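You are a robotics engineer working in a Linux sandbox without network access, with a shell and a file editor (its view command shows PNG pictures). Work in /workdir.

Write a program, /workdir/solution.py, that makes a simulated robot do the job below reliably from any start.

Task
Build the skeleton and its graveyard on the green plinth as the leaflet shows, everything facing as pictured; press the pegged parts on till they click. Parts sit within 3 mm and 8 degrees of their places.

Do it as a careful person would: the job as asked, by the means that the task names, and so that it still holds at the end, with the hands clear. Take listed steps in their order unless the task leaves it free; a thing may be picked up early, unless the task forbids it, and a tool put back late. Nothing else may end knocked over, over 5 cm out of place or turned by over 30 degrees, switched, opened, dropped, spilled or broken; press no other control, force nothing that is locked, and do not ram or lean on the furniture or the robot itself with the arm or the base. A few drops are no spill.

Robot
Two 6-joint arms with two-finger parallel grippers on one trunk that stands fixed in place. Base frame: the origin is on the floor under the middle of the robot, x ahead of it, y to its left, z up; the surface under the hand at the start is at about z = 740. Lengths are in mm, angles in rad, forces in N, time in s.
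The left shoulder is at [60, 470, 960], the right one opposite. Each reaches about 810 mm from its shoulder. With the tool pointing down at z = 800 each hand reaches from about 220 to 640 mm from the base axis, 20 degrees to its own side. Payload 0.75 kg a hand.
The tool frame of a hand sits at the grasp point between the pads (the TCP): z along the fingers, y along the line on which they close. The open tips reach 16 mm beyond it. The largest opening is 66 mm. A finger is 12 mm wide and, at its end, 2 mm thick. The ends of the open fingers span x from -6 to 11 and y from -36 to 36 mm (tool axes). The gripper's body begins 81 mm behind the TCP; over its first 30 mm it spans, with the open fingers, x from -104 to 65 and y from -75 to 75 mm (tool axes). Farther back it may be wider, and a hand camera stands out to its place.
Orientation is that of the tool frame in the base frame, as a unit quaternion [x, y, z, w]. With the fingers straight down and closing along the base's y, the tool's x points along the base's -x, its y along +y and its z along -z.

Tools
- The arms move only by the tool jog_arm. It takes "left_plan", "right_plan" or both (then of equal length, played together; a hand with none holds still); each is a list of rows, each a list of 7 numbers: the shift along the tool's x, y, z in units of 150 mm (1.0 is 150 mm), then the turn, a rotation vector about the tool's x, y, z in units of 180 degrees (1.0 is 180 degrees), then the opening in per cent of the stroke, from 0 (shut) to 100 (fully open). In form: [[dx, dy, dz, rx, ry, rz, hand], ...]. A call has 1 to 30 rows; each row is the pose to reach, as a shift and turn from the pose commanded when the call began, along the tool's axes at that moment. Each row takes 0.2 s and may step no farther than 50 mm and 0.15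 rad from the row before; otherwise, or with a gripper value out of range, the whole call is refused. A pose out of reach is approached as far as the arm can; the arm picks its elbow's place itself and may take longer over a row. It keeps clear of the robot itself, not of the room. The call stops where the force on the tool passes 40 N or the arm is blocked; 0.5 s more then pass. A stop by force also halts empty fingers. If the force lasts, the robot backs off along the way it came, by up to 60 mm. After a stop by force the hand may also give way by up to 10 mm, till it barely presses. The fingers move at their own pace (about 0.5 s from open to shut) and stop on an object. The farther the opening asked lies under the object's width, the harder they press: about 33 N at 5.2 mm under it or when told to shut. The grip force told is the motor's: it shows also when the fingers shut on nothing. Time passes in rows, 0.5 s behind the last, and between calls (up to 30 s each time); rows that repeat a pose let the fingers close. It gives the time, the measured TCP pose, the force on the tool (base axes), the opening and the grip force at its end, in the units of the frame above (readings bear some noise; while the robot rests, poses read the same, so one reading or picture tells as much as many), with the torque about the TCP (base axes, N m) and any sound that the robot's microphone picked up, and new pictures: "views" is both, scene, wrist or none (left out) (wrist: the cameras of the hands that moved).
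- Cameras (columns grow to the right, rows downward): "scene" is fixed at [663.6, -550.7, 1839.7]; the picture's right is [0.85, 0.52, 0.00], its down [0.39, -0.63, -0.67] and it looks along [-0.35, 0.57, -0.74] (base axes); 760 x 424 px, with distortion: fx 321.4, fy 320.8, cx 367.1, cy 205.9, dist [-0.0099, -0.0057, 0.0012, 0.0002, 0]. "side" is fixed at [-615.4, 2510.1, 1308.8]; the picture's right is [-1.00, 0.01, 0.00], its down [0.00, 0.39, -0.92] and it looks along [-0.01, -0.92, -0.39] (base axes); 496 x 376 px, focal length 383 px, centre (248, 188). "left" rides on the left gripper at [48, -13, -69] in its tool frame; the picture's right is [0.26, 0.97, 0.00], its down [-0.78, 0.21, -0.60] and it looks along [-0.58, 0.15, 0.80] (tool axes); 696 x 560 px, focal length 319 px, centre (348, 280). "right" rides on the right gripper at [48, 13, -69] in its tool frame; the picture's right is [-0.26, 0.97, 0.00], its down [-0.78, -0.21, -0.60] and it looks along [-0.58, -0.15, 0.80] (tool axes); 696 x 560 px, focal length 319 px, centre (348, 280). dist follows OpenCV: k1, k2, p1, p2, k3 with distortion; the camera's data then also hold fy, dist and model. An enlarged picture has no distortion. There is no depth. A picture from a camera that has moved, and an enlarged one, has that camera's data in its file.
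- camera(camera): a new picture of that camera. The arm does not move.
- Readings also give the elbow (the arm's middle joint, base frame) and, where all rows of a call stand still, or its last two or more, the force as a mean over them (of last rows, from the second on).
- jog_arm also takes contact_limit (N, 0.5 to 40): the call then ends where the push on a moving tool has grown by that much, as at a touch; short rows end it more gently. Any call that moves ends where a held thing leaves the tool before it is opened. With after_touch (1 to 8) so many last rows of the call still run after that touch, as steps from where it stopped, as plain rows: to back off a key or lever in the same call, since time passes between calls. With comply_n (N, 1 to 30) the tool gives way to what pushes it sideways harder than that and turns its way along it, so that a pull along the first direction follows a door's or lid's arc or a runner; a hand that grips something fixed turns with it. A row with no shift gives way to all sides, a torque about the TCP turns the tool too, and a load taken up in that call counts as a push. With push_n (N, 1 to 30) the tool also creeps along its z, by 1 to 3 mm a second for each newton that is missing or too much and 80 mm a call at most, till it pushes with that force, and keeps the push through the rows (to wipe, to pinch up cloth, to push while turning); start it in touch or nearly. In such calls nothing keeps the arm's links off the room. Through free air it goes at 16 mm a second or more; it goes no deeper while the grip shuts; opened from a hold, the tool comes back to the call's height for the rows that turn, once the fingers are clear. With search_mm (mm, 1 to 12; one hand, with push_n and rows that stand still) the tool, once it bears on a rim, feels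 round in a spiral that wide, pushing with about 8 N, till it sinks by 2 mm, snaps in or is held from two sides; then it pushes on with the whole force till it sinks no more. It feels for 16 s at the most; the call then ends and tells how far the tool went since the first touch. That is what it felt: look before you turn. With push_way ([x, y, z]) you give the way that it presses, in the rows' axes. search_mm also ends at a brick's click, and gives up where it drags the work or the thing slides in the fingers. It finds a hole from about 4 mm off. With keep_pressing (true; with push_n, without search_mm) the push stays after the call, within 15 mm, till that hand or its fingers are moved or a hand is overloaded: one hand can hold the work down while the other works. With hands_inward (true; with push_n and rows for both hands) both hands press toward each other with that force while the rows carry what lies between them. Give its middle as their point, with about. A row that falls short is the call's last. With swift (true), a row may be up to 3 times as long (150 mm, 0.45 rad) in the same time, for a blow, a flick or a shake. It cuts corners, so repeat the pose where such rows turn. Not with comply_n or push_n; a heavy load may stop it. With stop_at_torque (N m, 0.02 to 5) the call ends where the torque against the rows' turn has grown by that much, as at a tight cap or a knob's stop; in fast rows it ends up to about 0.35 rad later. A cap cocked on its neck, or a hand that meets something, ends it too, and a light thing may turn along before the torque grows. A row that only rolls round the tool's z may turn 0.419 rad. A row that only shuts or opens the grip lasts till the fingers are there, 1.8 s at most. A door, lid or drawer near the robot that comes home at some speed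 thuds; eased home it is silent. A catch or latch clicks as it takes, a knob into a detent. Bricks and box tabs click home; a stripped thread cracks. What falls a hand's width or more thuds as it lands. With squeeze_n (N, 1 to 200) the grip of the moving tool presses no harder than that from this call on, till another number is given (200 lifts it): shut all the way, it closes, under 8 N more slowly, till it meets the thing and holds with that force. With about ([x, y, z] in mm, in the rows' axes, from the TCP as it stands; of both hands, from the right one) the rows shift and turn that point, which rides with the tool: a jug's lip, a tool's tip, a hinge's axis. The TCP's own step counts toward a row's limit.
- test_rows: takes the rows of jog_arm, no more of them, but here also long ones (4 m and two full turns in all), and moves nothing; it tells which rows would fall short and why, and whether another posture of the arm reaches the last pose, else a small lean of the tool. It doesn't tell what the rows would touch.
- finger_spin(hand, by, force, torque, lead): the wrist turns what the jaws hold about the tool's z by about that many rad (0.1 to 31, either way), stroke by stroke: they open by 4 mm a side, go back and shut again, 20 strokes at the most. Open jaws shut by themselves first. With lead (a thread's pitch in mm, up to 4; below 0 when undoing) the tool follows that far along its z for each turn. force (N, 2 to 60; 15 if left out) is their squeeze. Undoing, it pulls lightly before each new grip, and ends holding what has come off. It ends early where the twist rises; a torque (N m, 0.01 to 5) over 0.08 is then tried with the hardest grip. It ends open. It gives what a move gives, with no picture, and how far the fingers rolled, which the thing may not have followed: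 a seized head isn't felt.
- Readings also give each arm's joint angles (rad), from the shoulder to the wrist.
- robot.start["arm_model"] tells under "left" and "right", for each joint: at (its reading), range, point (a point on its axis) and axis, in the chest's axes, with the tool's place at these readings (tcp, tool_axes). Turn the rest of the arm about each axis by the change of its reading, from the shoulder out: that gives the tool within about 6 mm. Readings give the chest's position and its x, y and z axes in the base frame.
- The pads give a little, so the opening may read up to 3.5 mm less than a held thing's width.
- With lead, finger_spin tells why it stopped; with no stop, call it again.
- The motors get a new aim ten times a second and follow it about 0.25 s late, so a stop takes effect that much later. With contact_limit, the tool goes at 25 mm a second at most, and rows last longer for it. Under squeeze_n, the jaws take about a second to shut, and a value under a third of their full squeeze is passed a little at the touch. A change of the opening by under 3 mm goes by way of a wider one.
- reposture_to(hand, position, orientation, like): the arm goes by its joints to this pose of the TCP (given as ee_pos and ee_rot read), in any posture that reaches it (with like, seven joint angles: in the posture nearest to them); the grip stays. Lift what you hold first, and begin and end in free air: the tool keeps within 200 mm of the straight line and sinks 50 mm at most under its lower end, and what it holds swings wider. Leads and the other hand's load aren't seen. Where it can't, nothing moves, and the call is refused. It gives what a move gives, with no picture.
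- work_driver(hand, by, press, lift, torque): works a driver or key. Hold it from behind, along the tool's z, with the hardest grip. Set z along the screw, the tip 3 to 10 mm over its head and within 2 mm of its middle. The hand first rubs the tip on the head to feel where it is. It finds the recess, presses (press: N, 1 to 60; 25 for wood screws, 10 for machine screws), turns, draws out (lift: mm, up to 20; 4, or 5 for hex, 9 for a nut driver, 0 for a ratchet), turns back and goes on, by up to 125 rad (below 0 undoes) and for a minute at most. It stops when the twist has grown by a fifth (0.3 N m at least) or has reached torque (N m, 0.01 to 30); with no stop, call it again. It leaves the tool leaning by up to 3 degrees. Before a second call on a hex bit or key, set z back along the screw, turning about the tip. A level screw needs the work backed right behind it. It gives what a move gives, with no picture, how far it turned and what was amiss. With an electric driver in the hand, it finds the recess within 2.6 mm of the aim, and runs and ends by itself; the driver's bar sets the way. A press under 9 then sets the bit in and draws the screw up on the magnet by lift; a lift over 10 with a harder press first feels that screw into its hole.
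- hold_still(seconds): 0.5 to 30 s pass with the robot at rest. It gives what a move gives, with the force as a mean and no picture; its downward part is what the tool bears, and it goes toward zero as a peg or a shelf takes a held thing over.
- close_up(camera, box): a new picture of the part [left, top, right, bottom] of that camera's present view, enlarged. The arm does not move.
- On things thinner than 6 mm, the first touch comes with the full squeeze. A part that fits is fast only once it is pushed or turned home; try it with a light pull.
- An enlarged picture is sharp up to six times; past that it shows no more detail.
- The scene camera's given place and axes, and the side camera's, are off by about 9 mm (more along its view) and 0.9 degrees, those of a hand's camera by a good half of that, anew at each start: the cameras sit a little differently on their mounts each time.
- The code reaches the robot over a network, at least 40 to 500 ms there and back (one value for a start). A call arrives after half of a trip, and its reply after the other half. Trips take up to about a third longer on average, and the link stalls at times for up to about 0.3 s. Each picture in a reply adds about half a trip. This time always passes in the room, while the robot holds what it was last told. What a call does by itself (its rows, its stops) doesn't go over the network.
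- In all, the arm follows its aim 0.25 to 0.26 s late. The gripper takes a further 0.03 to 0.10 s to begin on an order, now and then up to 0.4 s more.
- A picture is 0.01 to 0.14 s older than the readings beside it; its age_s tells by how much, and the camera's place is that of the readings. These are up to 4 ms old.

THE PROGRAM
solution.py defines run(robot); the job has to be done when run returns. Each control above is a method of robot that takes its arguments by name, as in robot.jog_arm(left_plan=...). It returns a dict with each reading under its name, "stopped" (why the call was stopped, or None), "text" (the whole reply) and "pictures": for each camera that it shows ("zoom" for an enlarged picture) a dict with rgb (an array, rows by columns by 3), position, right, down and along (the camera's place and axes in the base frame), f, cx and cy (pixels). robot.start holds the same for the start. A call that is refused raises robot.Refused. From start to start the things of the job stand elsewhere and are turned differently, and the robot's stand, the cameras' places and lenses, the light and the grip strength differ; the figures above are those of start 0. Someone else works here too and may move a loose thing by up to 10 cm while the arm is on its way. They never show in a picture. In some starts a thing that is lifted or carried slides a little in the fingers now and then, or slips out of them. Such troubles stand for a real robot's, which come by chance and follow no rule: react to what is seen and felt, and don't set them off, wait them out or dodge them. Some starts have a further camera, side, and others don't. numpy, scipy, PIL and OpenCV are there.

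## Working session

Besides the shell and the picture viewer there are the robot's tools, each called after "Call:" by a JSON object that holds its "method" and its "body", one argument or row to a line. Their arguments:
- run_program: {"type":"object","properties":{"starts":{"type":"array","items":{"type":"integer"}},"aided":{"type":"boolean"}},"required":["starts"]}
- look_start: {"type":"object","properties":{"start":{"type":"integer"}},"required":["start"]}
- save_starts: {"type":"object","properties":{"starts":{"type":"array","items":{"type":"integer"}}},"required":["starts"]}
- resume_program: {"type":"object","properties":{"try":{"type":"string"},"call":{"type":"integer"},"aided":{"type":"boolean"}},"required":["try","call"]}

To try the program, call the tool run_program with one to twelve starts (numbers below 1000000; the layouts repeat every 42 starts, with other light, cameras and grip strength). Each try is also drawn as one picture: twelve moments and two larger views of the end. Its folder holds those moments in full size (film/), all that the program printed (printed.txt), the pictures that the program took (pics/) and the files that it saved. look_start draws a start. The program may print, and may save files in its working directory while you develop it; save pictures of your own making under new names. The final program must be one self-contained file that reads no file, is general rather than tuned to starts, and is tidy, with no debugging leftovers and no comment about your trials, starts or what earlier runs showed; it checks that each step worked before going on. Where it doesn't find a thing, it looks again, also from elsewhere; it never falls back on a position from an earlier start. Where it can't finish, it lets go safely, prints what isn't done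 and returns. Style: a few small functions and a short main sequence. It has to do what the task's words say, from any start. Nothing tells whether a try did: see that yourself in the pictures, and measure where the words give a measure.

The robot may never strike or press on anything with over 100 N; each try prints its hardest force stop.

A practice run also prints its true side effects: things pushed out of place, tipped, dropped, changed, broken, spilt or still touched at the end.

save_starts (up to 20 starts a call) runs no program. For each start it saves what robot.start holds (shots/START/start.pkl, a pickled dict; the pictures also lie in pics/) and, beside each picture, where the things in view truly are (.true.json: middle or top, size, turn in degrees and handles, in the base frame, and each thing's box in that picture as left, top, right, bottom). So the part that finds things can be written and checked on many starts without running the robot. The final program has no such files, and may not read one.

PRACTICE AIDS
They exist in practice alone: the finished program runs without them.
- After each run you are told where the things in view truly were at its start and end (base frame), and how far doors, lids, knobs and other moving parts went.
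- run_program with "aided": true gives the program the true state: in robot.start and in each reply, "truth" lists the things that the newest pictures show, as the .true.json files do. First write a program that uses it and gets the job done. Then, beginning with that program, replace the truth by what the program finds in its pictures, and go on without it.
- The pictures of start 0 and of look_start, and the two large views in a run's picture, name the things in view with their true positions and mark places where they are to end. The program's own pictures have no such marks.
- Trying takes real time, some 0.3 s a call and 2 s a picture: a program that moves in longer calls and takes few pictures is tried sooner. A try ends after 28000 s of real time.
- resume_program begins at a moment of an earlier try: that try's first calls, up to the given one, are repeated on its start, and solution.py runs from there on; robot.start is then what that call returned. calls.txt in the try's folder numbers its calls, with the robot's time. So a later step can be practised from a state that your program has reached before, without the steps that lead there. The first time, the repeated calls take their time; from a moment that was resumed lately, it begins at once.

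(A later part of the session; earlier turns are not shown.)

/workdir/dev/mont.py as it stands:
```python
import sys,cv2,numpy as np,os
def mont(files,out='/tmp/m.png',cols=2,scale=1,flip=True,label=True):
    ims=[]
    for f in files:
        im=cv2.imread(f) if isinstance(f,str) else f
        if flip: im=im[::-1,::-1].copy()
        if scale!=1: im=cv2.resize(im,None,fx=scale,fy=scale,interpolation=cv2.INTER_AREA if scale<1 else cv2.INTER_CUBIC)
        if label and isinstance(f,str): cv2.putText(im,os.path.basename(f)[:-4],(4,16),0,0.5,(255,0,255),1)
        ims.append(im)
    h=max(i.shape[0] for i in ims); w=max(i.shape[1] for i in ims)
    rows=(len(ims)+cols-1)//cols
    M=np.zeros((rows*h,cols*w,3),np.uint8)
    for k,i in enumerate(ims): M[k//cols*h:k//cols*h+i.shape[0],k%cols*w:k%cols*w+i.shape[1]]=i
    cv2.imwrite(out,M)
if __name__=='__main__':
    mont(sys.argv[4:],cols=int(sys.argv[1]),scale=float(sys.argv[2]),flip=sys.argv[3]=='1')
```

```bash
cd /workdir; cat src/e_survey.py src/f_plan.py
```

```text
# ---------------------------------------------------------------- finding things

FREE = (15, 15, 15, 0.06, 0.06, 0.1)
TURNS = np.arange(0, 360, 6)


def measure_mount(arm, picture):
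    """Finds how the camera sits on the hand from the outline of the fingers."""
    blades = Shape(finger_solids(arm.width)[:2], step=1)
    blades.sharp[:] = False
    blades.sides[blades.points[:, 2] < -24] = 0
    view = View(picture, arm.nominal)
    fit = search(view, blades, [np.eye(4)], 10, (4, 4, 4, 0.008, 0.008, 0.008), axes=(X, Y, Z), keep=8, blur=7)[0]
    noise = inv(fit.information + np.eye(6) * 1e-6) + np.diag([0.1] * 3 + [0.001] * 3) ** 2 if fit.score > 0.6 else None
    log('mount', arm.side, fit.score, twist(fit.T))
    return noise is not None and arm.calibration.update(lambda x: twist(arm.calibration.mount(arm.side, x) @ fit.T), noise)


def green_patch(view):
    """The middle of the largest green patch on the table, and its area."""
    r, g, b = np.moveaxis(cv2.GaussianBlur(view.image, (0, 0), 1.5), 2, 0)
    count, labels = cv2.connectedComponents(np.uint8((g > 1.02 * r) & (g > 1.12 * b) & (g > 0.3) & (view.free > 0)))
    best = (0, None)
    for k in np.argsort(-np.bincount(labels.ravel())[1:])[:4] + 1:
        points = view.ground(np.argwhere(labels == k)[::5, ::-1], TABLE + 13)
        hull = cv2.convexHull(points[:, :2].astype('f'))
        (x, y), sides, _ = cv2.minAreaRect(hull)
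        if max(sides) < 260 and min(sides) > 70 and x < 680:
            best = max(best, (cv2.contourArea(hull), (x, y)), key=lambda item: item[0])
    return best


def learn_from_plinth(arm, view, fit):
    seen, cal = inv(view.camera) @ fit.T, arm.calibration
    lever = np.eye(6)
    lever[:3, 3:] = np.cross(np.eye(3), inv(seen)[:3, 3])
    noise = inv(fit.information + np.eye(6) * 1e-6) + lever @ np.diag([0.6] * 3 + [0.002] * 3) ** 2 @ lever.T
    ok = cal.update(lambda x: twist(inv(cal.camera(arm.side, view.q, arm.nominal, x) @ seen) @ cal.plinth(x)), noise)
    view.camera = cal.camera(arm.side, view.q, arm.nominal)
    fit.T = view.camera @ seen
    return ok


def tool_looking_at(arm, target, distance, way, roll, row=-0.45):
    """A tool pose whose camera sees the target above the fingers, along that way."""
    ray = unit(apply(arm.nominal, [0, row, 1]) - arm.nominal[:3, 3])
    swing = lambda a, b: pose(turn=unit(np.cross(a, b) + 1e-9) * np.arccos(np.clip(a @ b, -1, 1)))
    R = swing(-Z, way) @ pose(turn=Z * roll) @ DOWN @ swing(ray, Z)
    return pose(target - R[:3, :3] @ (ray * distance + arm.nominal[:3, 3])) @ R


def slanted(azimuth, slope):
    return np.array([np.cos(azimuth) * np.sin(slope), np.sin(azimuth) * np.sin(slope), -np.cos(slope)])


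def aloft(T, floor):
    """Whether all of the hand is above the floor, before the leaflet and off the robot's deck."""
    x, y, z = apply(T, hand_points(OPEN)).T
    return z.min() > floor and (x - 0.55 * (z - TABLE)).max() < 590 and T[0, 3] > 215 and x.min() > 120


def viewpoints(arm, target, distances, slopes, floor):
    """All tried tool poses within reach that look at the target and stay above the floor."""
    away = np.arctan2(*(target - SHOULDER[arm.side])[1::-1])
    poses = [tool_looking_at(arm, target, d, slanted(away + a, s), away + r) for d in distances for s in rad(slopes)
             for a in rad(np.arange(0, 360, 30)) for r in rad(np.arange(-120, 121, 40))]
    return [T for T in poses if slack(arm.side, T) > 0.15 and aloft(T, floor)]


def frame(view, points, margin=12.0):
    """A box of the picture that holds the points."""
    pixels, size = view.pixel(points), np.array(view.free.shape[::-1])
    half = min(1, max(1 / 6, ((np.ptp(pixels, axis=0) + 2 * margin) / size).max())) * size / 2
    middle = np.clip((pixels.min(0) + pixels.max(0)) / 2, half, size - half)
    return np.r_[middle - half, middle + half]


def close_look(arm, points, margin=12.0):
    return arm.look(frame(arm.sight, points, margin))


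def find_plinth(arm, around):
    """Looks for the plinth near a place, turned any way."""
    target = np.r_[around, TABLE + 13]
    poses = viewpoints(arm, target, (330, 400), (15, 30, 45), 900)
    arm.travel(min(poses, key=lambda T: norm(joints(arm.side, T) - arm.q) - T[2, 2] * -2))
    view = arm.look()
    around = green_patch(view)[1] or around
    fit = search(view, PLINTH, [flat(*around, TABLE, yaw) for yaw in rad(TURNS)], 45, FREE, keep=10, blur=5)[0]
    log('plinth', arm.side, around, fit.score, twist(fit.T))
    return view, fit


def calibrate(arm, count=6):
    """Learns the arm's errors from looking at the plinth in postures that differ as much as they can."""
    cal = arm.calibration
    poses = viewpoints(arm, cal.plinth()[:3, 3] + 20 * Z, (250, 330, 430), (10, 25, 40, 55), 870)
    postures, been = np.array([joints(arm.side, T) for T in poses]), [arm.q]
    for _ in range(count):
        gaps = norm((postures[:, None] - been) * [3, 2, 1.5, 1.5, 1.5, 0.5], axis=2).min(1)
        been.append(postures[gaps.argmax()])
        arm.travel(poses[gaps.argmax()])
        view = close_look(arm, apply(cal.plinth(), PLINTH.corners), 30)
        fit = search(view, PLINTH, [cal.plinth() @ pose(turn=Z * a) for a in rad([-4, 0, 4])], 30, FREE, keep=6, blur=7)[0]
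        before = twist(inv(cal.plinth()) @ fit.T)
        ok = fit.score > 0.6 and learn_from_plinth(arm, view, fit)
        log('calibrate', arm.side, fit.score, ok, cal.surprise, before[:3], np.degrees(before[3:]), 'reached', twist(inv(poses[gaps.argmax()]) @ arm.tool)[:3])


def overview(arm):
    """Pictures of the arm's half of the table."""
    s, views = np.sign(SHOULDER[arm.side][1]), []
    for x, y in ((290, 80), (490, 100), (490, 370), (290, 380)):
        target = np.array([x, y * s, TABLE])
        away = np.arctan2(*(target - SHOULDER[arm.side])[1::-1])
        poses = (tool_looking_at(arm, target, 400, slanted(away, slope), 0, -0.5) for slope in rad([0, 10, 20, 30]))
        arm.travel(next(T for T in poses if slack(arm.side, T) > 0.15))
        views.append(arm.look())
    return views


# ---------------------------------------------------------------- what goes where, and how to hold it

FORWARD = -np.pi / 2
STEPS = [  # the part, what it goes on, and its seat there
    ('fence', 'plinth', flat(-66, -52, 13)), ('fence', 'plinth', flat(66, -52, 13)), ('cross', 'plinth', flat(66, 42, 13)),
    ('gravestone', 'plinth', flat(-66, 42, 13)), ('candle', 'plinth', flat(66, -6, 13)), ('pumpkin', 'plinth', flat(-66, -6, 13)),
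    ('raven', 'gravestone', flat(0, 0, 52)), ('pelvis', 'plinth', flat(0, 26, 53)), ('leg', 'plinth', flat(-15, 5, 53, FORWARD)),
    ('leg', 'plinth', flat(15, 5, 53, FORWARD)), ('backbone', 'pelvis', flat(0, 0, 17)), ('ribcage', 'backbone', flat(0, 0, 29)),
    ('arm', 'ribcage', flat(-34, 0, 41.8, FORWARD)), ('arm', 'ribcage', flat(34, 0, 41.8, FORWARD)),
    ('skull', 'ribcage', flat(0, 0, 44)), ('hat', 'skull', flat(0, 0, 59))]
ALIKE = dict(fence=2, cross=2, candle=12, pelvis=2, backbone=4, ribcage=2, hat=12)  # turns that look the same
ENTRY = dict(fence=9, cross=9, gravestone=9, candle=9.5, pumpkin=7, raven=6, pelvis=8, leg=8, backbone=7, ribcage=7, arm=8,
             skull=7, hat=7)  # how far a part slides into its seat
ACROSS, ALONG, ROUND = (0, 180), (90, 270), range(0, 360, 15)
GRIPS = dict(  # the pinched point, the ways to close (0: along y), the width there, and a cost
    plinth=[((0, 19, 40), ACROSS, 46, 0)],
    fence=[((0, 0, 24), ACROSS, 6, 0)],
    cross=[((0, 0, 45), ACROSS, 8, 0)],
    gravestone=[((0, 0, 38), ACROSS, 8, 0)],
    candle=[((0, 0, 24), ROUND, 12, 0)],
    pumpkin=[((0, 0, 14), range(0, 360, 45), 33, 0)],
    raven=[((-1, 0, 17), ACROSS, 15, 0)],
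    pelvis=[((0, 0, 13), ACROSS, 18, 0), ((0, 0, 17), ALONG, 52, 2)],
    leg=[((1, 0, 10.3), ACROSS, 8, 0)],
    arm=[((1, 0, 10.3), ACROSS, 8, 0)],
    backbone=[((0, 0, 22), ROUND, 20, 0)],
    ribcage=[((0, 0, 29), ACROSS, 33, 0), ((0, 0, 52), ACROSS + ALONG, 8, 4)],
    skull=[((0, 0, 42), ALONG, 39, 0), ((0, 0, 42), ACROSS, 49, 1)],
    hat=[((0, 0, 18), ROUND, 26, 0)])
SHAPES['plinth'] = PLINTH
DECK = Thing(Shape([box(400, 1400, -100, 78)], step=500), flat(-32, 0, TABLE))


class Part(Thing):
    def __init__(self, name, T):
        super().__init__(SHAPES[name], T)
        self.name, self.base, self.seat = name, None, None


class Grasp:
    """A pose of the tool in a part's frame."""

    def __init__(self, point, azimuth, tilt, width, cost):
        self.T = flat(*point, rad(azimuth)) @ DOWN @ pose(turn=Y * rad(tilt)) @ pose(-PAD)
        self.width, self.opening, self.tilt, self.cost = width, min(OPEN, width + 13), tilt, cost + abs(tilt) / 8


def grasps(part):
    return [Grasp(point, azimuth, tilt, width, cost) for point, azimuths, width, cost in GRIPS[part.name]
            for azimuth in azimuths for tilt in range(-45, 46, 5)]


def alike(part, T):
    count = ALIKE.get(part.name, 1)
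    return [T @ pose(turn=Z * 2 * np.pi * k / count) for k in range(count)]


def strain(arm, T):
    """A cost that grows toward the limits of the arm's reach."""
    room = slack(arm.side, T)
    return np.inf if room < 0.07 else 12 * max(0, 0.3 - room)


class Table:
    """The things on the table, and the two arms that work there."""

    def __init__(self, arms):
        self.arms, self.things, self.back, self.mat = arms, [], 600.0, ((182, -398), (552, 202))

    def others(self, *parts):
        return [thing for thing in self.things if thing not in parts]

    def other_arm(self, arm):
        return self.arms[arm is self.arms[0]]

    def room(self, points, things):
        """How far the points stay from the things, the table and the leaflet."""
        x, _, z = points.T
        return min(z.min() - TABLE, self.back - (x - 0.55 * (z - TABLE)).max(), gap(points, things, 12))

    def crowding(self, arm, T, opening, things):
        """A cost that grows as the hand, on its way to T, comes near to anything."""
        points = hand_points(opening)
        fingers = np.concatenate([apply(T @ pose(-Z * back), points[:-len(BODY_POINTS)]) for back in (0, 20, 45)])
        room = min(self.room(fingers, things), self.room(apply(T, BODY_POINTS), things) - 5,
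                   gap(apply(forward(arm.side, arm.aim(T) + SAG), points), [DECK]) - 12)
        return np.inf if room < 1 else max(0, 7 - room) ** 2 / 8

    def plan(self, part, goals, limit=np.inf):
        """The cheapest arm, grasp and goal for taking the part to one of the goals (pose, cost); None if there is none."""
        things, queue = self.others(part), []
        for arm in self.arms:
            for grasp in grasps(part):
                cost = grasp.cost + strain(arm, part.T @ grasp.T)
                if cost < limit:
                    queue.append((cost, len(queue), 0, arm, grasp, None))
        heapify(queue)
        numbers, refused = count(len(queue)), 0
        while queue and refused < 25:
            cost, _, stage, arm, grasp, goal = heappop(queue)
            if stage == 0:
                cost += self.crowding(arm, part.T @ grasp.T, grasp.opening, things)
                later = [(cost + more + strain(arm, T @ grasp.T), T) for T, more in goals if cost + more < limit]
            elif stage == 1:
                later = [(cost + self.crowding(arm, goal @ grasp.T, min(OPEN, grasp.width + 8), things), goal)]
            elif arm.reaches(part.T @ grasp.T) and arm.reaches(goal @ grasp.T):
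                log('  plan', part.name, arm.side, 'cost', cost, 'tilt', grasp.tilt, 'w', grasp.width, 'goal', twist(goal)[[0, 1, 5]], joints(arm.side, part.T @ grasp.T), joints(arm.side, goal @ grasp.T))
                return arm, grasp, goal
            else:
                later, refused = [], refused + 1
            for cost, goal in later:
                if cost < limit:
                    heappush(queue, (cost, next(numbers), stage + 1, arm, grasp, goal))

    def spots(self, part, reserved=()):
        """Goals on free places of the mat, with a cost for being cramped, hard to reach or far away."""
        low, high = self.mat
        radius = norm(part.shape.corners[:, :2], axis=1).max()
        places = np.mgrid[low[0] + radius:high[0] - radius:12, low[1] + radius:high[1] - radius:12].reshape(2, -1).T
        room = np.min([thing.shape.distance(apply(inv(thing.T), np.c_[places, np.full(len(places), TABLE + z)]))
                       for thing in [*self.others(part), *reserved] for z in (8, 30)], axis=0) - radius
        reach = cdist(places, [shoulder[:2] for shoulder in SHOULDER.values()]).min(1)
        cost = ((40 - room).clip(0) + (reach - 560).clip(0) + (275 - places[:, 0]).clip(0)) / 8 + norm(places - part.T[:2, 3], axis=1) / 100
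        cost[room < 10], goals = np.inf, []
        while len(goals) < 100 and cost.min() < np.inf:
            best = places[cost.argmin()]
            goals += [(flat(*best, TABLE, yaw), cost.min()) for yaw in rad(np.arange(0, 360, 45))]
            cost[norm(places - best, axis=1) < 40] = np.inf
        return goals

    def park(self, arm):
        T = flat(330, 400 * np.sign(SHOULDER[arm.side][1]), 1030) @ DOWN
        if norm(arm.tool[:3, 3] - T[:3, 3]) > 50:
            arm.travel(T, self.things)
```

```bash
cd /workdir; cat src/g_hands.py src/y_dev.py dev/common.py dev/m5.py dev/build.sh dev/logw.py dev/fits.py; cat dev/m6.py
```

```text
# ---------------------------------------------------------------- taking and setting down

STANDING = (4, 4, 2, 0.015, 0.015, 0.08)


def locate(table, arm, part, radius):
    """Measures where the part is, near where it is thought to be."""
    view = close_look(arm, part.corners, 10 + 2 * radius)
    fit = search(view, part.shape, [part.T], radius, STANDING, table.others(part), keep=3, blur=5)[0]
    log('  locate', part.name, fit.score, twist(inv(part.T) @ fit.T) * [1, 1, 1, 57, 57, 57])
    if fit.score < 0.3:
        raise Trouble(f'the {part.name} is not where it was')
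    part.T = fit.T


def pinched(H, grasp):
    """The part's pose H in the hand, once the pads have centred and squared it."""
    off = twist(pose(-PAD) @ H @ grasp.T @ pose(PAD)) * [1, 0, 1, 0, 1, 0]
    return nudged(pose(PAD), off) @ pose(-PAD) @ inv(grasp.T)


def take(table, arm, part, grasp):
    """Grips the part and lifts it a little; returns its pose in the hand."""
    table.park(table.other_arm(arm))
    arm.opening = grasp.opening
    arm.travel(part.T @ grasp.T @ pose(-Z * (110 if part.name == 'plinth' else 60)), table.things)
    locate(table, arm, part, 10)
    arm.move(part.T @ grasp.T @ pose(-Z * 22), 2)
    locate(table, arm, part, 4)
    arm.move(part.T @ grasp.T, 1, pace=10)
    H = pinched(inv(arm.tool) @ part.T, grasp)
    arm.grip(0)
    log('  width', arm.width, grasp.width, twist(H @ grasp.T)[:3])
    if abs(arm.width - grasp.width + 1.5) > 3.5:
        raise Trouble(f'the fingers missed the {part.name}')
    arm.load = apply(H, part.shape.corners[::len(part.shape.corners) // 80 + 1])
    arm.move(raised(arm.tool, 8 if part.name == 'plinth' else 18), pace=4, free=False)
    return H


def let_go(arm, grasp):
    arm.grip(min(OPEN, grasp.width + 8))
    arm.load = arm.load[:0]
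    arm.move(arm.tool @ pose(-Z * 45), pace=10, free=False)


def ferry(table, part, arm, grasp, goal):
    """Stands the part on the table at the goal."""
    H = take(table, arm, part, grasp)
    if part.name == 'plinth':
        arm.move(raised(goal, 8) @ inv(H), 1.5, pace=8)
    else:
        arm.travel(raised(goal, 12) @ inv(H), table.others(part))
        arm.move(raised(goal, 6) @ inv(H), 1.5)
    arm.move(raised(goal, -2.5) @ inv(H), pace=2, free=False)
    part.T = arm.tool @ H
    log('  set down', twist(inv(goal) @ part.T) * [1, 1, 1, 57, 57, 57])
    part.T = flat(*part.T[:2, 3], TABLE, heading(part.T))
    let_go(arm, grasp)


# ---------------------------------------------------------------- fitting a part to its seat

def watching_pose(table, watcher, worker, hover, part, target):
    """A pose from which the free arm's camera sees the seat well, from another side than the working hand's."""
    joint, things = target[:3, 3] + Z * ENTRY[part.name], table.others(part)
    blocks = [*things, DECK, hand(hover, worker.width + 4)]
    marks = joint + grid(10, 10, (X, Y, Z))
    own = unit(joint - (hover @ worker.nominal)[:3, 3])
    busy = np.concatenate([limb(worker.side, raised(hover, h)) for h in (-20, 20)])
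    ranked = []
    for distance, slope, azimuth in product((210, 270, 340, 420), rad([45, 60, 72]), rad(np.arange(0, 360, 15))):
        way = slanted(azimuth, slope)
        eye = joint - way * distance
        if norm(eye - SHOULDER[watcher.side]) < 720:
            hidden = np.any([t.shape.hides(apply(inv(t.T), marks), apply(inv(t.T), eye)) for t in blocks if t is not part.base], axis=0)
            ranked.append((distance / 200 + 4 * hidden.mean() + 3 * (own @ way) ** 2 - slope, distance, way, azimuth))
    for cost, distance, way, azimuth in sorted(ranked, key=lambda item: item[0]):
        poses = [tool_looking_at(watcher, joint, distance, way, azimuth + roll) for roll in rad(np.arange(0, 360, 30))]
        for T in sorted(poses, key=lambda T: abs(joints(watcher.side, T)[[3, 5]]).sum()):
            if slack(watcher.side, T) > 0.12:
                points = apply(T, hand_points(OPEN))
                if (points[:, 2].min() > TABLE + 30 and table.room(points, things) > 11 and gap(points, things) > 25
                        and cdist(limb(watcher.side, T), busy).min() > 60 and watcher.reaches(T)):
                    log('  watch', cost, distance, way, joints(watcher.side, T))
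                    return T
    raise Trouble('there is no place to watch from')


class Fitting:
    """A held part near its seat, as the cameras of both hands see it."""

    def __init__(self, table, arm, part, H, seat):
        self.table, self.arm, self.part, self.H, self.seat = table, arm, part, H, seat
        self.watcher = table.other_arm(arm)
        self.bases = {arm: part.base.T, self.watcher: part.base.T}

    @property
    def offset(self):
        """The part's pose in the frame of its seat."""
        return inv(self.bases[self.arm] @ self.seat) @ self.arm.tool @ self.H

    def tool_at(self, height):
        return self.bases[self.arm] @ self.seat @ pose(Z * height) @ inv(self.H)

    def nudge(self, shift, free=True):
        self.arm.nudge((self.arm.tool @ self.H)[:3, 3], (self.bases[self.arm] @ self.seat)[:3, :3] @ shift, free)

    def centre(self, height, aim=(0, 0)):
        """Brings the part to that height over its seat, going by the joint readings."""
        if norm(twist(self.offset)[3:]) > rad(1.2) or norm(self.offset[:3, 3] - Z * height) > 6:
            self.arm.move(self.tool_at(height + 1), pace=3)
        for k in range(7):
            miss = np.r_[aim, height] - self.offset[:3, 3]
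            if norm(miss[:2]) < 0.5 and abs(miss[2]) < 1.1:
                break
            self.nudge(miss * [1, 1, abs(miss[2]) > 1])
        log('    centred', k, self.offset[:3, 3])

    def measure(self, radius):
        arm, part, base = self.arm, self.part, self.part.base
        in_base = self.seat @ self.offset
        loose = np.array([radius / 2] * 3 + [0.015, 0.015, 0.03])
        in_hand = np.array([2, 0.8, 2, 0.02, 0.06, 0.02])
        state = Filter(np.r_[loose, in_hand, loose])

        def poses(x):
            own, far = nudged(self.bases[arm], x), nudged(self.bases[self.watcher], x[12:])
            held = arm.tool @ nudged(pose(PAD), x[6:]) @ pose(-PAD) @ self.H
            return own, held, far, far @ inv(own) @ held

        scores = []
        for k, eye in ((0, arm), (2, self.watcher)):
            shift = self.bases[eye] @ inv(base.T)
            held = self.bases[eye] @ in_base
            near = apply(self.bases[eye] @ self.seat, box(50, 50, -15, 0))
            view = close_look(eye, np.r_[apply(held, part.shape.corners), near], 6)
            things = [Thing(t.shape, shift @ t.T) for t in self.table.others(part, base)]
            if eye is not arm:
                things.append(hand(held @ inv(self.H), arm.width + 3))
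            for j, shape, other in ((k, base.shape, part.shape), (k + 1, part.shape, base.shape)):
                guess, beside = poses(state.x)[j], Thing(other, poses(state.x)[j ^ 1])
                fit = search(view, shape, [guess], radius if j == k else 4, (3, 3, 3, 0.02, 0.02, 0.04), things + [beside],
                             axes=view.camera[:3, :2].T, keep=3, blur=5)[0]
                used = fit.score > 0.3 and state.update(lambda x: twist(inv(fit.T) @ poses(x)[j]), fit.noise(view, [0.2] * 3 + [0.008] * 3))
                scores.append(f'{fit.score:.2f}' + ('' if used else '!'))
                arm.robot.note('fit', j=j, name=part.name if j % 2 else base.name, T=fit.T, guess=guess)  # DEV
        self.bases[arm], held, self.bases[self.watcher], _ = poses(state.x)
        self.H = inv(arm.tool) @ held
        log('  measure', twist(self.offset) * D, 'dH', state.x[6:12] * D, 'dB', state.x[:3], *scores)


_out = open('out.txt', 'w')
np.set_printoptions(precision=1, suppress=True, linewidth=220)


def log(*a):
    print(*[round(float(x), 2) if isinstance(x, (float, np.floating)) else x for x in a], file=_out, flush=True)


def said(reply):
    return ' | '.join(l for l in reply['text'].split('\n') if l and not l.startswith(('left_', 'right_', 'chest', 'clock')))[:400]

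D = np.array([1, 1, 1, 57.3, 57.3, 57.3])

def begin(robot):
    cal = Calibration()
    L, R = (Arm(robot, side, cal) for side in ('left', 'right'))
    table = Table((L, R))
    for arm in (L, R):
        measure_mount(arm, robot.start['pictures'][arm.side])
    table.park(R)
    robot.note('survey')
    views = overview(L); table.park(L); views += overview(R)
    area, around = max((green_patch(v) for v in views), key=lambda i: i[0])
    view, fit = find_plinth(R, around)
    cal.plinth_moved(fit.T)
    log(learn_from_plinth(R, view, fit), cal.surprise)
    calibrate(R)
    table.park(R)
    view, fit = find_plinth(L, cal.plinth()[:2, 3])
    log(learn_from_plinth(L, view, fit), cal.surprise)
    calibrate(L)
    table.park(L)
    robot.note('cal', x=cal.x, P=cal.P)
    return table, cal

def things(reply):
    t = reply['truth']
    return t['things'] if isinstance(t, dict) else t

def true_pose(t):
    return flat(*t['centre'][:2], t['foot_top_z'][0], rad(t['yaw']))

NAMES = {'gravestone': 'gravestone', 'grave cross': 'cross', 'picket fence': 'fence', 'toy candle': 'candle', 'top hat': 'hat', 'leg bone': 'leg',
         'arm bone': 'arm', 'backbone': 'backbone', 'pelvis': 'pelvis', 'ribcage': 'ribcage', 'grinning skull': 'skull', 'raven': 'raven', 'grinning pumpkin': 'pumpkin'}
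ORIGIN = dict(gravestone=flat(0, 0, 9), cross=flat(0, 0, 9), fence=flat(0, 0, 9), candle=flat(0, 0, 9), leg=flat(-26.7, 0, 40), arm=flat(-24, 0, 36.5) @ pose(turn=Y * rad(4)), skull=flat(0, 2, 0))

def true_parts(robot, cal):
    th = list(things(robot.start))
    fix = pose((cal.plinth()[:3,3] - true_pose(th[0])[:3,3]) * [1, 1, 0])
    return [Part(NAMES[t['name']], fix @ true_pose(t) @ ORIGIN.get(NAMES[t['name']], np.eye(4))) for t in th if t['name'] in NAMES]

def checkpoint(robot, table, label):
    arms = [(a.command, a.bias, a.unsure, a.opening, a.nominal) for a in table.arms]
    th = [(getattr(t, 'name', 'tray' if t.shape is TRAY else 'rack'), t.T, table.things.index(t.base) if getattr(t, 'base', None) else None, getattr(t, 'seat', None)) for t in table.things]
    cal = table.arms[0].calibration
    robot.note('state', label=label, n=robot.n, state=(cal.x, cal.P, arms, th, table.back))
    log('CHECKPOINT', label, robot.n)

def restore(robot, state):
    cal = Calibration(); cal.x, cal.P, arms, th, back = state
    robot.start['pictures'] = {s: robot.camera(camera=s)['pictures'][s] for s in ('left', 'right')}
    table = Table(tuple(Arm(robot, side, cal) for side in ('left', 'right'))); table.back = back
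    for a, s in zip(table.arms, arms): a.command, a.bias, a.unsure, a.opening, a.nominal = s
    table.things = [Thing(TRAY if n == 'tray' else RACK, T) if n in ('tray', 'rack') else Part(n, T) for n, T, _, _ in th]
    for t, (_, _, b, seat) in zip(table.things, th):
        if b is not None: t.base, t.seat = table.things[b], seat
    robot.note('cal', x=cal.x, P=cal.P)
    return table, cal

D = np.array([1, 1, 1, 57.3, 57.3, 57.3])
def fit_in(table, part, arm, grasp, goal):
    seat, entry = inv(part.base.T) @ goal, ENTRY[part.name]
    H = take(table, arm, part, grasp)
    f = Fitting(table, arm, part, H, seat)
    hover = f.tool_at(entry + 12)
    arm.travel(hover, table.others(part))
    f.watcher.opening = OPEN
    f.watcher.travel(watching_pose(table, f.watcher, arm, hover, part, goal), table.others(part) + [hand(hover, 40)])
    f.measure(8)
    def show(what): log('   ', what, twist(f.offset) * D, arm.force, arm.width, said(arm.reply).split(']', 1)[-1][:100])
    for attempt in range(8):
        f.centre(entry + 2.2)
        f.measure(3)
        if norm(f.offset[:2, 3]) > 0.6: f.centre(entry + 2.2)
        f.nudge(Z * (entry - 4 - f.offset[2, 3]), False); show('in')
        if f.offset[2, 3] < entry - 1.5: break
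        f.measure(3)
        if f.offset[2, 3] < entry - 1.5: break
    f.nudge(Z * (-1 - f.offset[2, 3]), False); show('down')
    f.measure(3)
    q0 = arm.q
    for force in (2, 4, 7, 10, 14, 18, 22, 26)[:2 if entry >= 9 else 9]:
        c = arm.pushing(q0, (arm.tool @ f.H)[:3, 3], -Z * force)
        arm.play([arm.command + (c - arm.command) * s for s in (0.33, 0.67, 1, 1, 1)]); show(f'press {force}')
        if 'click' in arm.reply['text']: break
    f.measure(3)
    c = arm.q + arm.bias
    arm.play([arm.command + (c - arm.command) * s for s in (0.3, 0.6, 0.9, 1, 1)]); show('eased')
    let_go(arm, grasp)
    part.T, part.seat = goal, seat
    for eye in (arm, f.watcher):
        arm.robot.note('placed', name=part.name, T=f.bases[eye] @ seat)
        close_look(eye, apply(f.bases[eye] @ seat, part.shape.corners), 20)
    table.park(f.watcher)

def run(robot):
    robot = Logged(robot)
    robot.n = globals().get('N0', 0)
    if 'STATE' in globals():
        table, cal = restore(robot, STATE)
    else:
        table, cal = begin(robot)
        parts = true_parts(robot, cal) + [Part('hat', flat(207.5, -290, 740))]
        get = lambda n: next(p for p in parts if p.name == n)
        stone = get('gravestone').T[:2, 3]
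        table.things = [Part('plinth', cal.plinth())] + parts + [Thing(TRAY, flat(*(stone + [-50, -38]), TABLE)), Thing(RACK, flat(*(stone + [13, 372]), TABLE))]
        checkpoint(robot, table, 'seen')
    get = lambda n: next(p for p in table.things if getattr(p, 'name', 0) == n)
    for name, x, y in (('ribcage', 290, 160), ('skull', 380, 165)):
        if abs(get(name).T[1, 3] - y) > 30:
            ferry(table, get(name), *table.plan(get(name), [(flat(x, y, TABLE, a), 0) for a in rad(np.arange(0, 360, 30))]))
    plinth = get('plinth')
    if plinth.T[0, 3] > 350:
        ferry(table, plinth, *table.plan(plinth, [(flat(310, -20, TABLE, FORWARD), 0)]))
    done = sum(1 for p in table.things if getattr(p, 'seat', None) is not None)
    for name, base, seat in STEPS[done:]:
        checkpoint(robot, table, name)
        part = next(p for p in table.things if getattr(p, 'name', 0) == name and p.seat is None)
        part.base = get(base)
        log(name.upper())
        for attempt in range(3):
            plan = table.plan(part, [(T, 0) for T in alike(part, part.base.T @ seat)], 99 if name in ('leg', 'arm') or attempt else 5)
            arm, grasp, goal = plan or table.plan(part, table.spots(part))
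            try:
                if not plan: ferry(table, part, arm, grasp, goal); continue
                fit_in(table, part, arm, grasp, goal); break
            except Trouble as e:
                log('TROUBLE', e)
                if not arm.opening: return
                arm.move(arm.tool @ pose(-Z * 40), free=False)
    for arm in table.arms: table.park(arm)
#!/bin/bash
# usage: build.sh main.py [run label]
cd /workdir; cat src/[a-y]_*.py dev/logw.py dev/common.py $1 > solution.py
if [ -n "$2" ]; then (cd dev; python - $2 $3 <<'P' >> ../solution.py
import sys,pickle,base64
from rl import load
st=[kw for n,kw,r in load(sys.argv[1]) if n=='note' and kw['what']=='state' and (kw['label']==sys.argv[2] or str(kw['n'])==sys.argv[2])][-1]
print('resume at call',st['n'],file=sys.stderr)
print("N0=%d"%st["n"])
print("import base64\nSTATE=_pk.loads(base64.b64decode(%r))"%base64.b64encode(pickle.dumps(st['state'])))
P
); fi
python -m py_compile solution.py && rm -rf __pycache__ && wc -l solution.py
import pickle as _pk, cv2 as _cv2, time as _time
class Logged:
    """Development wrapper: records every call and reply."""
    def __init__(s,robot):
        s._r=robot; s.start=robot.start; s.Refused=robot.Refused; s._f=open('log.pkl','wb'); s.n=0; s._put('start',{},robot.start)
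    def _put(s,name,kw,r):
        q=dict(r); q['pictures']={c:{**p,'rgb':_cv2.imencode('.jpg',p['rgb'],[_cv2.IMWRITE_JPEG_QUALITY,97,_cv2.IMWRITE_JPEG_SAMPLING_FACTOR,_cv2.IMWRITE_JPEG_SAMPLING_FACTOR_444])[1]} for c,p in r.get('pictures',{}).items()}
        _pk.dump((name,kw,q),s._f); s._f.flush()
    def note(s,what,**kw):
        _pk.dump(('note',dict(what=what,**kw),{}),s._f); s._f.flush()
    def __getattr__(s,name):
        def call(**kw):
            r=getattr(s._r,name)(**kw); s.n+=1; s._put(name,kw,r); return r
        return call
from lib import *
def measures(run):
    """list of dict(view, fits) for the pictures that were fitted"""
    Lg=load(run); cal=Calibration()
    base=Lg[0][2]
    if 'left' not in base['pictures']: base['pictures']={s:[r['pictures'][s] for n,kw,r in Lg if n=='camera' and kw['camera']==s][0] for s in('left','right')}
    arms={s:Arm(Dummy(base),s,cal) for s in('left','right')}
    out=[]
    for n,kw,r in Lg:
        if n=='note':
            if kw['what']=='cal': cal.x,cal.P=kw['x'],kw['P']
            if kw['what']=='state':
                for a,s in zip(arms.values(),kw['state'][2]): a.nominal=s[4]
            if out and kw['what']!='state': out[-1].notes.append(kw)
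        elif 'left_ee_pos' in r:
            for a in arms.values(): a.read(r)
        if n in('camera','close_up') and kw['camera'] in arms:
            a=arms[kw['camera']]; v=a.view(r['pictures'].get('zoom') or r['pictures'][kw['camera']]); v.notes=[]; v.side=a.side; v.tool=a.tool; v.width=a.width; out.append(v)
    return out
def shown(v,lines=True,k=.66,gamma=.7):
    im=cv2.resize(bgr(v,gamma,' '),None,fx=k,fy=k,interpolation=cv2.INTER_AREA)
    F=[n for n in v.notes if n['what']=='fit']
    if lines:
        for n,c in zip(F,((0,255,255),(255,0,255))): draw(im,v,SHAPES[n['name']],n['T'],c,k,others=[Thing(SHAPES[m['name']],m['T']) for m in F if m is not n])
    return im
if __name__=='__main__':
    V=[v for v in measures(sys.argv[1]) if any(n['what']=='fit' for n in v.notes)]
    print([(i,[n['name'] for n in v.notes if n['what']=='fit'][1]) for i,v in enumerate(V) if i%2==0 and (i==0 or V[i-2].notes[1]['name']!=v.notes[1]['name'])],len(V))
    mont([shown(V[int(a.strip('r'))],'r' not in a) for a in sys.argv[2:]],cols=3,flip=False)

def run(robot):
    robot = Logged(robot)
    cal = Calibration(); L, R = (Arm(robot, side, cal) for side in ('left', 'right')); table = Table((L, R))
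    table.park(L)
    R.travel(flat(330, -20, 900) @ DOWN)
    c0 = R.command.copy(); out = []
    wave = np.r_[np.arange(0, 1.3, .1), np.arange(1.3, -1.3, -.1), np.arange(-1.3, 1.0, .1), [0.95, 1.0, 1.0, 1.02, 1.04, 1.06, 1.08, 1.1, 1.12], [0, 1.2, 0, 1.25, 0, 1.3, 0, 1.35, 0, -1.0, 0, -1.05, 0, -1.1, 0, 1.0, -1.0, 1.0, -1.0]]
    sg = np.array([.5, 1, -1, .4, .3, .6])
    for w in wave:
        c = c0 + rad(w) * sg
        R.play([c, c] if abs(c - R.command).max() > rad(.5) else [c]); out.append((c - c0, R.q - c0, R.force))
    robot.note('wave', out=out)
```

View /workdir/start0/pics/000_scene.png

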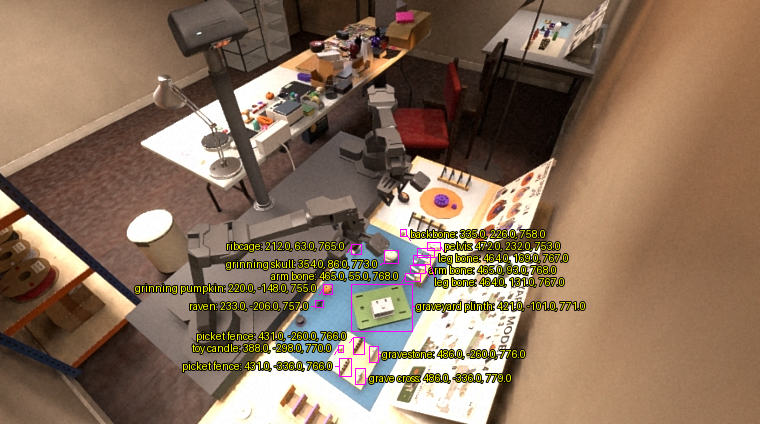

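```bash
cd /workdir; ls runs | tail -8; cut -c1-200 runs/021_start0/out.txt | tail -90; cat dev/lib.py dev/rl.py dev/t14.py
```

```text
015_start0
016_start0
017_start0
018_start0
019_start0
019_start42
020_start0
021_start0
CHECKPOINT pumpkin 450
PUMPKIN
  plan pumpkin right cost 2.24 tilt -10 w 33 goal [ 296.8 -175.2    0.8] [ 1.  -0.9  1.8  0.2  0.8 -2.4] [ 0.8 -0.9  1.8  0.3  0.7 -1.8]
  locate pumpkin 0.5 [ 3.8 -0.2 -0.4 -0.5  0.  -0.5]
  locate pumpkin 0.43 [ 0.1  0.1 -0.3 -0.3  0.1 -0.5]
  width 32.7 33 [ 0.4 -0.  -0.3]
  set down [-1.   0.4 -1.2  0.1 -0.  -0.1]
  plan pumpkin right cost 0.53 tilt 0 w 33 goal [302.9  45.2  -1.6] [ 0.9 -0.9  1.8 -0.   0.7  2.5] [ 1.1 -0.4  0.7  0.   1.3 -1.2]
  locate pumpkin 0.68 [-0.1  0.8 -0.4  0.6 -0.7  3.8]
  locate pumpkin 0.64 [ 0.1 -0.1 -0.5  0.3 -0.4  0.5]
  width 32.7 33 [ 1.9 -0.  -0.4]
  watch 0.33 270 [-0.7 -0.7 -0.3] [-0.4 -0.5  1.  -0.9  1.7  2.2]
  measure [-2.6  1.7 12.6  0.9 -0.7  0.2] dH [-1.6 -0.9 -1.   0.5  0.5  0.8] dB [ 4.2 -4.   0.9] 0.72 0.64 0.56 0.57
    centred 6 [-1.5  0.4 11.3]
  measure [-3.   0.8  9.   0.3 -1.2  0.4] dH [ 0.4  0.6  1.5  0.1  0.  -0.6] dB [ 2.1 -0.1  0.6] 0.96 0.63 0.65 0.47
    centred 1 [-0.2 -0.1  9.4]
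    in [-1.6  0.9  8.1  0.1  0.1 -0.1] [-3.9 -6.9 -0.3] 32.7 
  measure [-1.6  0.7  8.5 -0.   0.1  0.1] dH [ 0.2  0.2 -0.3 -0.1  0.1 -0.2] dB [0.3 0.1 0. ] 0.97 0.66 0.71 0.42
    centred 6 [-0.3  0.2  9.6]
  measure [-0.2  0.5  9.4 -0.7 -0.6 -0.2] dH [ 0.3 -0.  -0.   0.1  0.1 -0.3] dB [0.1 0.2 0.2] 0.97 0.65 0.65 0.43
    in [-0.7  0.3  6.  -0.7 -0.7 -0.2] [-4.6 -8.6 -0.1] 32.7 
  measure [-0.2  0.2  6.2 -1.  -0.5  0.1] dH [ 0.2 -0.1 -0.3 -0.1 -0.2 -0.2] dB [-0.4  0.1  0.3] 0.98 0.67 0.73 0.43
    centred 6 [-2.7  1.3 10.9]
  measure [-2.7  1.2 10.5 -1.3 -0.7 -0.2] dH [-0.1  0.   0.3  0.2  0.2  0.4] dB [0.1 0.  0.3] 0.95 0.64 0.65 0.46
    centred 6 [-1.1  0.3 11.8]
    in [-3.2  1.4  6.3 -0.4 -0.1  0. ] [-1.4 -3.9  0.5] 32.7 
  measure [-3.   1.3  6.6 -0.4 -0.1  0.1] dH [-0.   0.2 -0.3 -0.1 -0.  -0.1] dB [-0.1 -0.  -0. ] 0.97 0.64 0.72 0.44
    centred 6 [-1.1  0.4 10.5]
  measure [-1.4  0.6 10.4 -0.6 -0.5 -0.1] dH [-0.  -0.2 -0.1  0.2 -0.1  0.1] dB [ 0.  -0.1  0.2] 0.97 0.64 0.64 0.47
    centred 2 [0.2 0.2 9.7]
    in [-1.   0.4  5.2 -0.8 -0.6 -0.2] [1.  1.2 0.3] 32.7 
    down [-2.5  1.1  1.6 -0.7 -0.4 -0.2] [ 1.   2.7 -1.6] 32.7 
  measure [ 0.2  0.2  1.6 -0.7 -0.3  0.3] dH [ 0.4  0.1 -0.1  0.   0.  -0.3] dB [-2.3  0.8  0.1] 0.97 0.65 0.59 0.54
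    press 2 [ 1.  -0.5  0.3 -0.8 -0.4  0.3] [-3.4 -7.9  0.6] 32.7 
    press 4 [ 1.7 -0.6 -0.9 -0.9 -0.6  0.3] [-2.7 -6.2  3.7] 32.7 
    press 7 [ 1.1 -0.5 -1.7 -0.9 -0.5  0.3] [-0.5  0.6  7.8] 32.7  | heard: snap
    press 10 [ 1.1 -0.5 -1.8 -0.9 -0.6  0.3] [-3.5 -7.6  9.4] 32.7 
    press 14 [ 0.9 -0.7 -2.  -1.1 -0.4  0.2] [ 1.6  3.8 15.6] 32.7 
    press 18 [ 0.8 -0.8 -2.2 -1.2 -0.4  0.2] [ 2.3  3.6 19. ] 32.7 
    press 22 [ 0.8 -0.9 -2.2 -1.2 -0.4  0.2] [-2.2 -5.6 20.9] 32.7 
    press 26 [ 0.7 -1.  -2.3 -1.2 -0.2  0.1] [ 1.8  0.5 24.7] 32.7 
  measure [ 0.5  0.1 -1.4  0.6 -0.9 -0.1] dH [-0.4  0.3 -0.4  0.8  1.8  0. ] dB [ 0.2 -0.9 -0.4] 0.97 0.65 0.83 0.53
    eased [ 0.3  0.8 -0.7  0.6 -0.8 -0.2] [ 1.5  1.9 -1. ] 32.7 
CHECKPOINT raven 578
RAVEN
  plan raven right cost 2.68 tilt 10 w 15 goal [350.9  45.2  -1.6] [ 1.  -1.   1.9 -0.1  0.8 -0.3] [ 1.  -0.5  0.8  0.1  1.2  2.6]
  locate raven 0.55 [ 0.7  2.3  1.5 -0.2  0.   0.1]
  locate raven 0.55 [-0.1  0.1 -0.4 -0.1 -0.4  0. ]
  width 13.6 15 [-0.1  0.  -0. ]
   refused left hand would fall short: row 15, 16, 17, 18, 19, 20, 21, 22, 23, 24, 25, 26, 27, 28, 29, 30 (row 15: the arm would meet the other arm; short by 5.0 mm and 0.035 rad; no clear posture rea
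   refused left hand would fall short: row 11, 12, 13, 14, 15, 16, 17, 18, 19, 20, 21 (row 11: the arm would meet the other arm; short by 26.0 mm and 0.07 rad; another posture of the arm reaches the l
   refused left hand would fall short: row 12, 13, 14, 15, 16, 17, 18, 19, 20 (row 12: the arm would meet the other arm; short by 6.0 mm and 0.017 rad; another posture of the arm reaches the last pose
  watch 0.14 270 [ 0.9  0.2 -0.3] [-1.7 -0.7  1.2  1.   1.5 -2.2]
TROUBLE there is no free way for the arm
import sys,pickle,json,glob,os
sys.path.insert(0,'/workdir/dev')
from rl import load
from mont import mont
for _f in sorted(glob.glob('/workdir/src/[a-x]_*.py')): exec(compile(open(_f).read(),_f,'exec'))
np.set_printoptions(precision=2,suppress=True,linewidth=220)
def log(*a): print(*[round(float(x), 2) if isinstance(x, (float, np.floating)) else x for x in a])
def draw(im,view,shape,T,col=(255,0,255),k=1,org=(0,0),others=()):
    i=outline(view,shape,T,others)[0]; d=shape.tangents[i]*shape.lengths[i,None]*.3
    for a,b in zip(view.pixel(apply(T,shape.points[i]-d))-org,view.pixel(apply(T,shape.points[i]+d))-org):
        if np.abs(np.r_[a,b]).max()<5000: cv2.line(im,tuple(np.int32(((a+.5)*k-.5)*16)),tuple(np.int32(((b+.5)*k-.5)*16)),col,1,cv2.LINE_AA,4)
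    return im
def crop(view,shape,T,size=340,pad=1.25,lines=True,others=(),col=(255,0,255)):
    p=view.pixel(apply(T,shape.corners)); c=(p.min(0)+p.max(0))/2; h=max(np.ptp(p,axis=0).max()*pad/2,10); org=c-h; k=size/2/h
    im=cv2.warpAffine(view.rgb[...,::-1],np.array([[k,0,(.5-org[0])*k-.5],[0,k,(.5-org[1])*k-.5]]),(size,size),flags=cv2.INTER_CUBIC)
    return draw(im,view,shape,T,col,k,org,others) if lines else im
class Dummy:
    def __init__(s,start): s.start=start
def replay(run):
    """Arms with the final calibration of a logged run, and its pictures as (note, side, view)."""
    Lg=load(run); cal=Calibration(); arms={s:Arm(Dummy(Lg[0][2]),s,cal) for s in('left','right')}
    for n,kw,r in Lg:
        if n=='note' and kw['what']=='cal': cal.x,cal.P=kw['x'],kw['P']
    out=[]; note=None
    for n,kw,r in Lg:
        if n=='note': note=kw
        elif 'left_ee_pos' in r:
            for a in arms.values(): a.read(r)
        if n in('camera','close_up') and kw['camera'] in arms:
            a=arms[kw['camera']]; v=a.view(r['pictures'].get('zoom') or r['pictures'][kw['camera']]); v.note=note; v.side=a.side; v.tool=a.tool; v.width=a.width; out.append(v); note=None
    return Lg,cal,arms,out
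def ortho(views,z=TABLE,k=1.2,xr=(140,680),yr=(-640,640)):
    xs=np.arange(xr[1],xr[0],-1/k); ys=np.arange(yr[1],yr[0],-1/k)
    P=np.stack(np.broadcast_arrays(xs[:,None],ys[None],z),-1); best=np.zeros(P.shape[:2]); im=np.zeros(P.shape,np.uint8)
    for v in views:
        px=v.pixel(P); d=v.camera[:3,3]-P; q=(d[...,2]/norm(d,axis=2))*v.at(v.free,px)
        c=cv2.remap(v.rgb[...,::-1],px.astype('f'),None,cv2.INTER_LINEAR); m=q>best; im[m]=c[m]; best[m]=q[m]
    return im
def canon(v,T,centre,half,size=400,grid_=True):
    """Re-projects the picture to look straight at the part, part's z upward (or its y, from above)."""
    c=apply(T,centre); eye=v.camera[:3,3]; z=unit(c-eye); up=T[:3,2] if abs(z@T[:3,2])<.97 else T[:3,1]
    x=unit(np.cross(z,up)); y=np.cross(z,x); C=pose(eye); C[:3,:3]=np.c_[x,y,z]; f=size/2/half*norm(c-eye)
    K=lambda f,c:np.array([[f,0,c[0]],[0,f,c[1]],[0,0,1]])
    H=K(f,(size/2-.5,)*2)@C[:3,:3].T@v.camera[:3,:3]@inv(K(v.f,v.centre))
    w=View(dict(rgb=cv2.warpPerspective(v.rgb,H,(size,size),flags=cv2.INTER_CUBIC),f=f,cx=size/2,cy=size/2),C)
    w.free=cv2.warpPerspective(v.free,H,(size,size),flags=cv2.INTER_NEAREST)
    d=-z@T[:3,:3]; w.label='az%.0f el%.0f'%(np.degrees(np.arctan2(d[1],d[0])),np.degrees(np.arcsin(d[2])))
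    return w
def bgr(v,gamma=1,label=None):
    im=((v.rgb[...,::-1]/255.)**gamma*255).astype('u1').copy()
    cv2.putText(im,label or getattr(v,'label',''),(4,14),0,.45,(255,0,255),1); return im
import pickle,cv2,glob
class Pic(dict):
    def __getitem__(s,k):
        v=dict.__getitem__(s,k)
        if k=='rgb' and v.ndim<3: return cv2.imdecode(v,1)
        return v
def load(run):
    d=run if '/' in str(run) else sorted(glob.glob(f'/workdir/runs/{int(run):03d}_*'))[0]
    L=[]
    with open(d+'/log.pkl','rb') as f:
        while True:
            try: n,kw,r=pickle.load(f)
            except (EOFError,pickle.UnpicklingError): break
            if 'pictures' in r: r['pictures']={c:Pic(p) for c,p in r['pictures'].items()}
            L.append((n,kw,r))
    return L
from lib import *
ims=[]
for run in ('/workdir/runs/019_start0','/workdir/runs/019_start42'):
    out=[kw for n,kw,r in load(run) if n=='note'][0]['out']
    C=np.degrees([o[0] for o in out]); Q=np.degrees([o[1] for o in out])
    for j in range(6):
        im=np.full((300,230,3),255,'u1'); sc=105/abs(C[:,j]).max(); q=Q[:,j]-(Q[:,j].max()+Q[:,j].min())/2
        P=np.int32(np.c_[115+C[:,j]*sc,150-q*sc*1.4])
        n=len(P)-19
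        cv2.polylines(im,[P[:n]],False,(255,0,0),1)
        for p in P[:n]: cv2.circle(im,tuple(p),1,(0,0,0),-1)
        for p in P[n:]: cv2.circle(im,tuple(p),2,(0,0,255),-1)
        cv2.putText(im,f'j{j} +-{abs(C[:,j]).max():.2f}',(3,14),0,.5,(0,0,0)); ims.append(im)
    print((C-Q)[-28:].T)
mont(ims,cols=6,flip=False)
```

```bash
cd /workdir/dev; rm -f /tmp/m.png; python t14.py
```

```text
[[ 0.3   0.31  0.3   0.32  0.3   0.3   0.3   0.24  0.26 -0.31  0.27 -0.24  0.36 -0.27  0.22 -0.39  0.27 -0.27 -0.07  0.33 -0.18  0.17 -0.26  0.32  0.28 -0.24  0.11 -0.14]
 [-0.29 -0.28 -0.32 -0.23 -0.21 -0.21 -0.23 -0.43 -0.38 -1.57 -0.63 -1.82 -0.83 -2.06 -0.81 -1.97 -0.57 -1.92 -1.96 -0.95 -1.9  -0.82 -1.58 -0.44 -0.23 -2.1  -0.22 -1.89]
 [-1.34 -1.31 -1.24 -1.35 -1.34 -1.34 -1.29 -1.16 -1.2  -0.16 -0.87  0.3  -0.47  0.45 -0.76 -0.56 -1.38 -0.51 -0.37 -1.34 -0.42 -1.19 -0.97 -1.65 -1.56 -0.06 -1.35 -0.27]
 [ 0.14  0.16  0.16  0.11  0.11  0.12  0.13  0.2   0.15 -0.18  0.1  -0.22 -0.08 -0.21  0.25  0.01  0.07 -0.19 -0.46 -0.02 -0.11  0.2  -0.23  0.04  0.12 -0.4   0.22 -0.46]
 [ 0.29  0.26  0.23  0.37  0.34  0.34  0.32  0.29  0.4   0.    0.02 -0.37 -0.28 -0.52 -0.07  0.25  0.2   0.04  0.11  0.53  0.16  0.11  0.32  0.23  0.32 -0.16  0.15 -0.06]
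 [ 0.55  0.57  0.56  0.6   0.57  0.58  0.58  0.51  0.54 -0.16  0.12 -0.08  0.26 -0.58  0.18 -0.62  0.27 -0.58 -0.04  0.56 -0.12  0.48 -0.18  0.54  0.33 -0.57  0.01  0.  ]]
[[ 0.35  0.4   0.4   0.23  0.22  0.23  0.24  0.24  0.25 -0.33  0.29 -0.34  0.28 -0.32  0.31 -0.28  0.24 -0.39 -0.2   0.24 -0.25  0.28 -0.24  0.35  0.39 -0.13  0.35 -0.25]
 [-0.37 -0.4  -0.42 -0.31 -0.3  -0.3  -0.28 -0.28 -0.28 -1.4  -0.78 -2.02 -0.83 -1.77 -0.42 -1.77 -0.44 -1.78 -2.21 -1.15 -2.06 -1.05 -2.19 -1.04 -0.31 -1.91 -0.16 -1.95]
 [-1.14 -1.11 -1.07 -1.25 -1.26 -1.24 -1.26 -1.25 -1.23 -0.22 -0.56  0.13 -1.11 -0.82 -1.39 -0.25 -1.53 -0.97 -0.11 -1.19 -0.29 -1.26 -0.1  -1.24 -1.29 -0.26 -1.6  -0.1 ]
 [ 0.14  0.06  0.06  0.11  0.11  0.12  0.13  0.14  0.15  0.08  0.15 -0.11  0.13 -0.2   0.13 -0.32  0.11 -0.1  -0.34  0.1  -0.26 -0.1  -0.21 -0.04 -0.04 -0.27  0.12 -0.04]
 [ 0.17  0.12  0.11  0.34  0.34  0.33  0.34  0.33  0.32 -0.08 -0.23 -0.19  0.23  0.45  0.36  0.08  0.38  0.67 -0.09  0.39 -0.02  0.24 -0.2   0.11  0.16 -0.34  0.28 -0.19]
 [ 0.6   0.69  0.68  0.51  0.5   0.51  0.52  0.53  0.53 -0.12  0.13 -0.43  0.14 -0.16  0.18 -0.1   0.12 -0.25 -0.32  0.21 -0.28  0.3  -0.4   0.35  0.58 -0.37  0.51 -0.54]]
```

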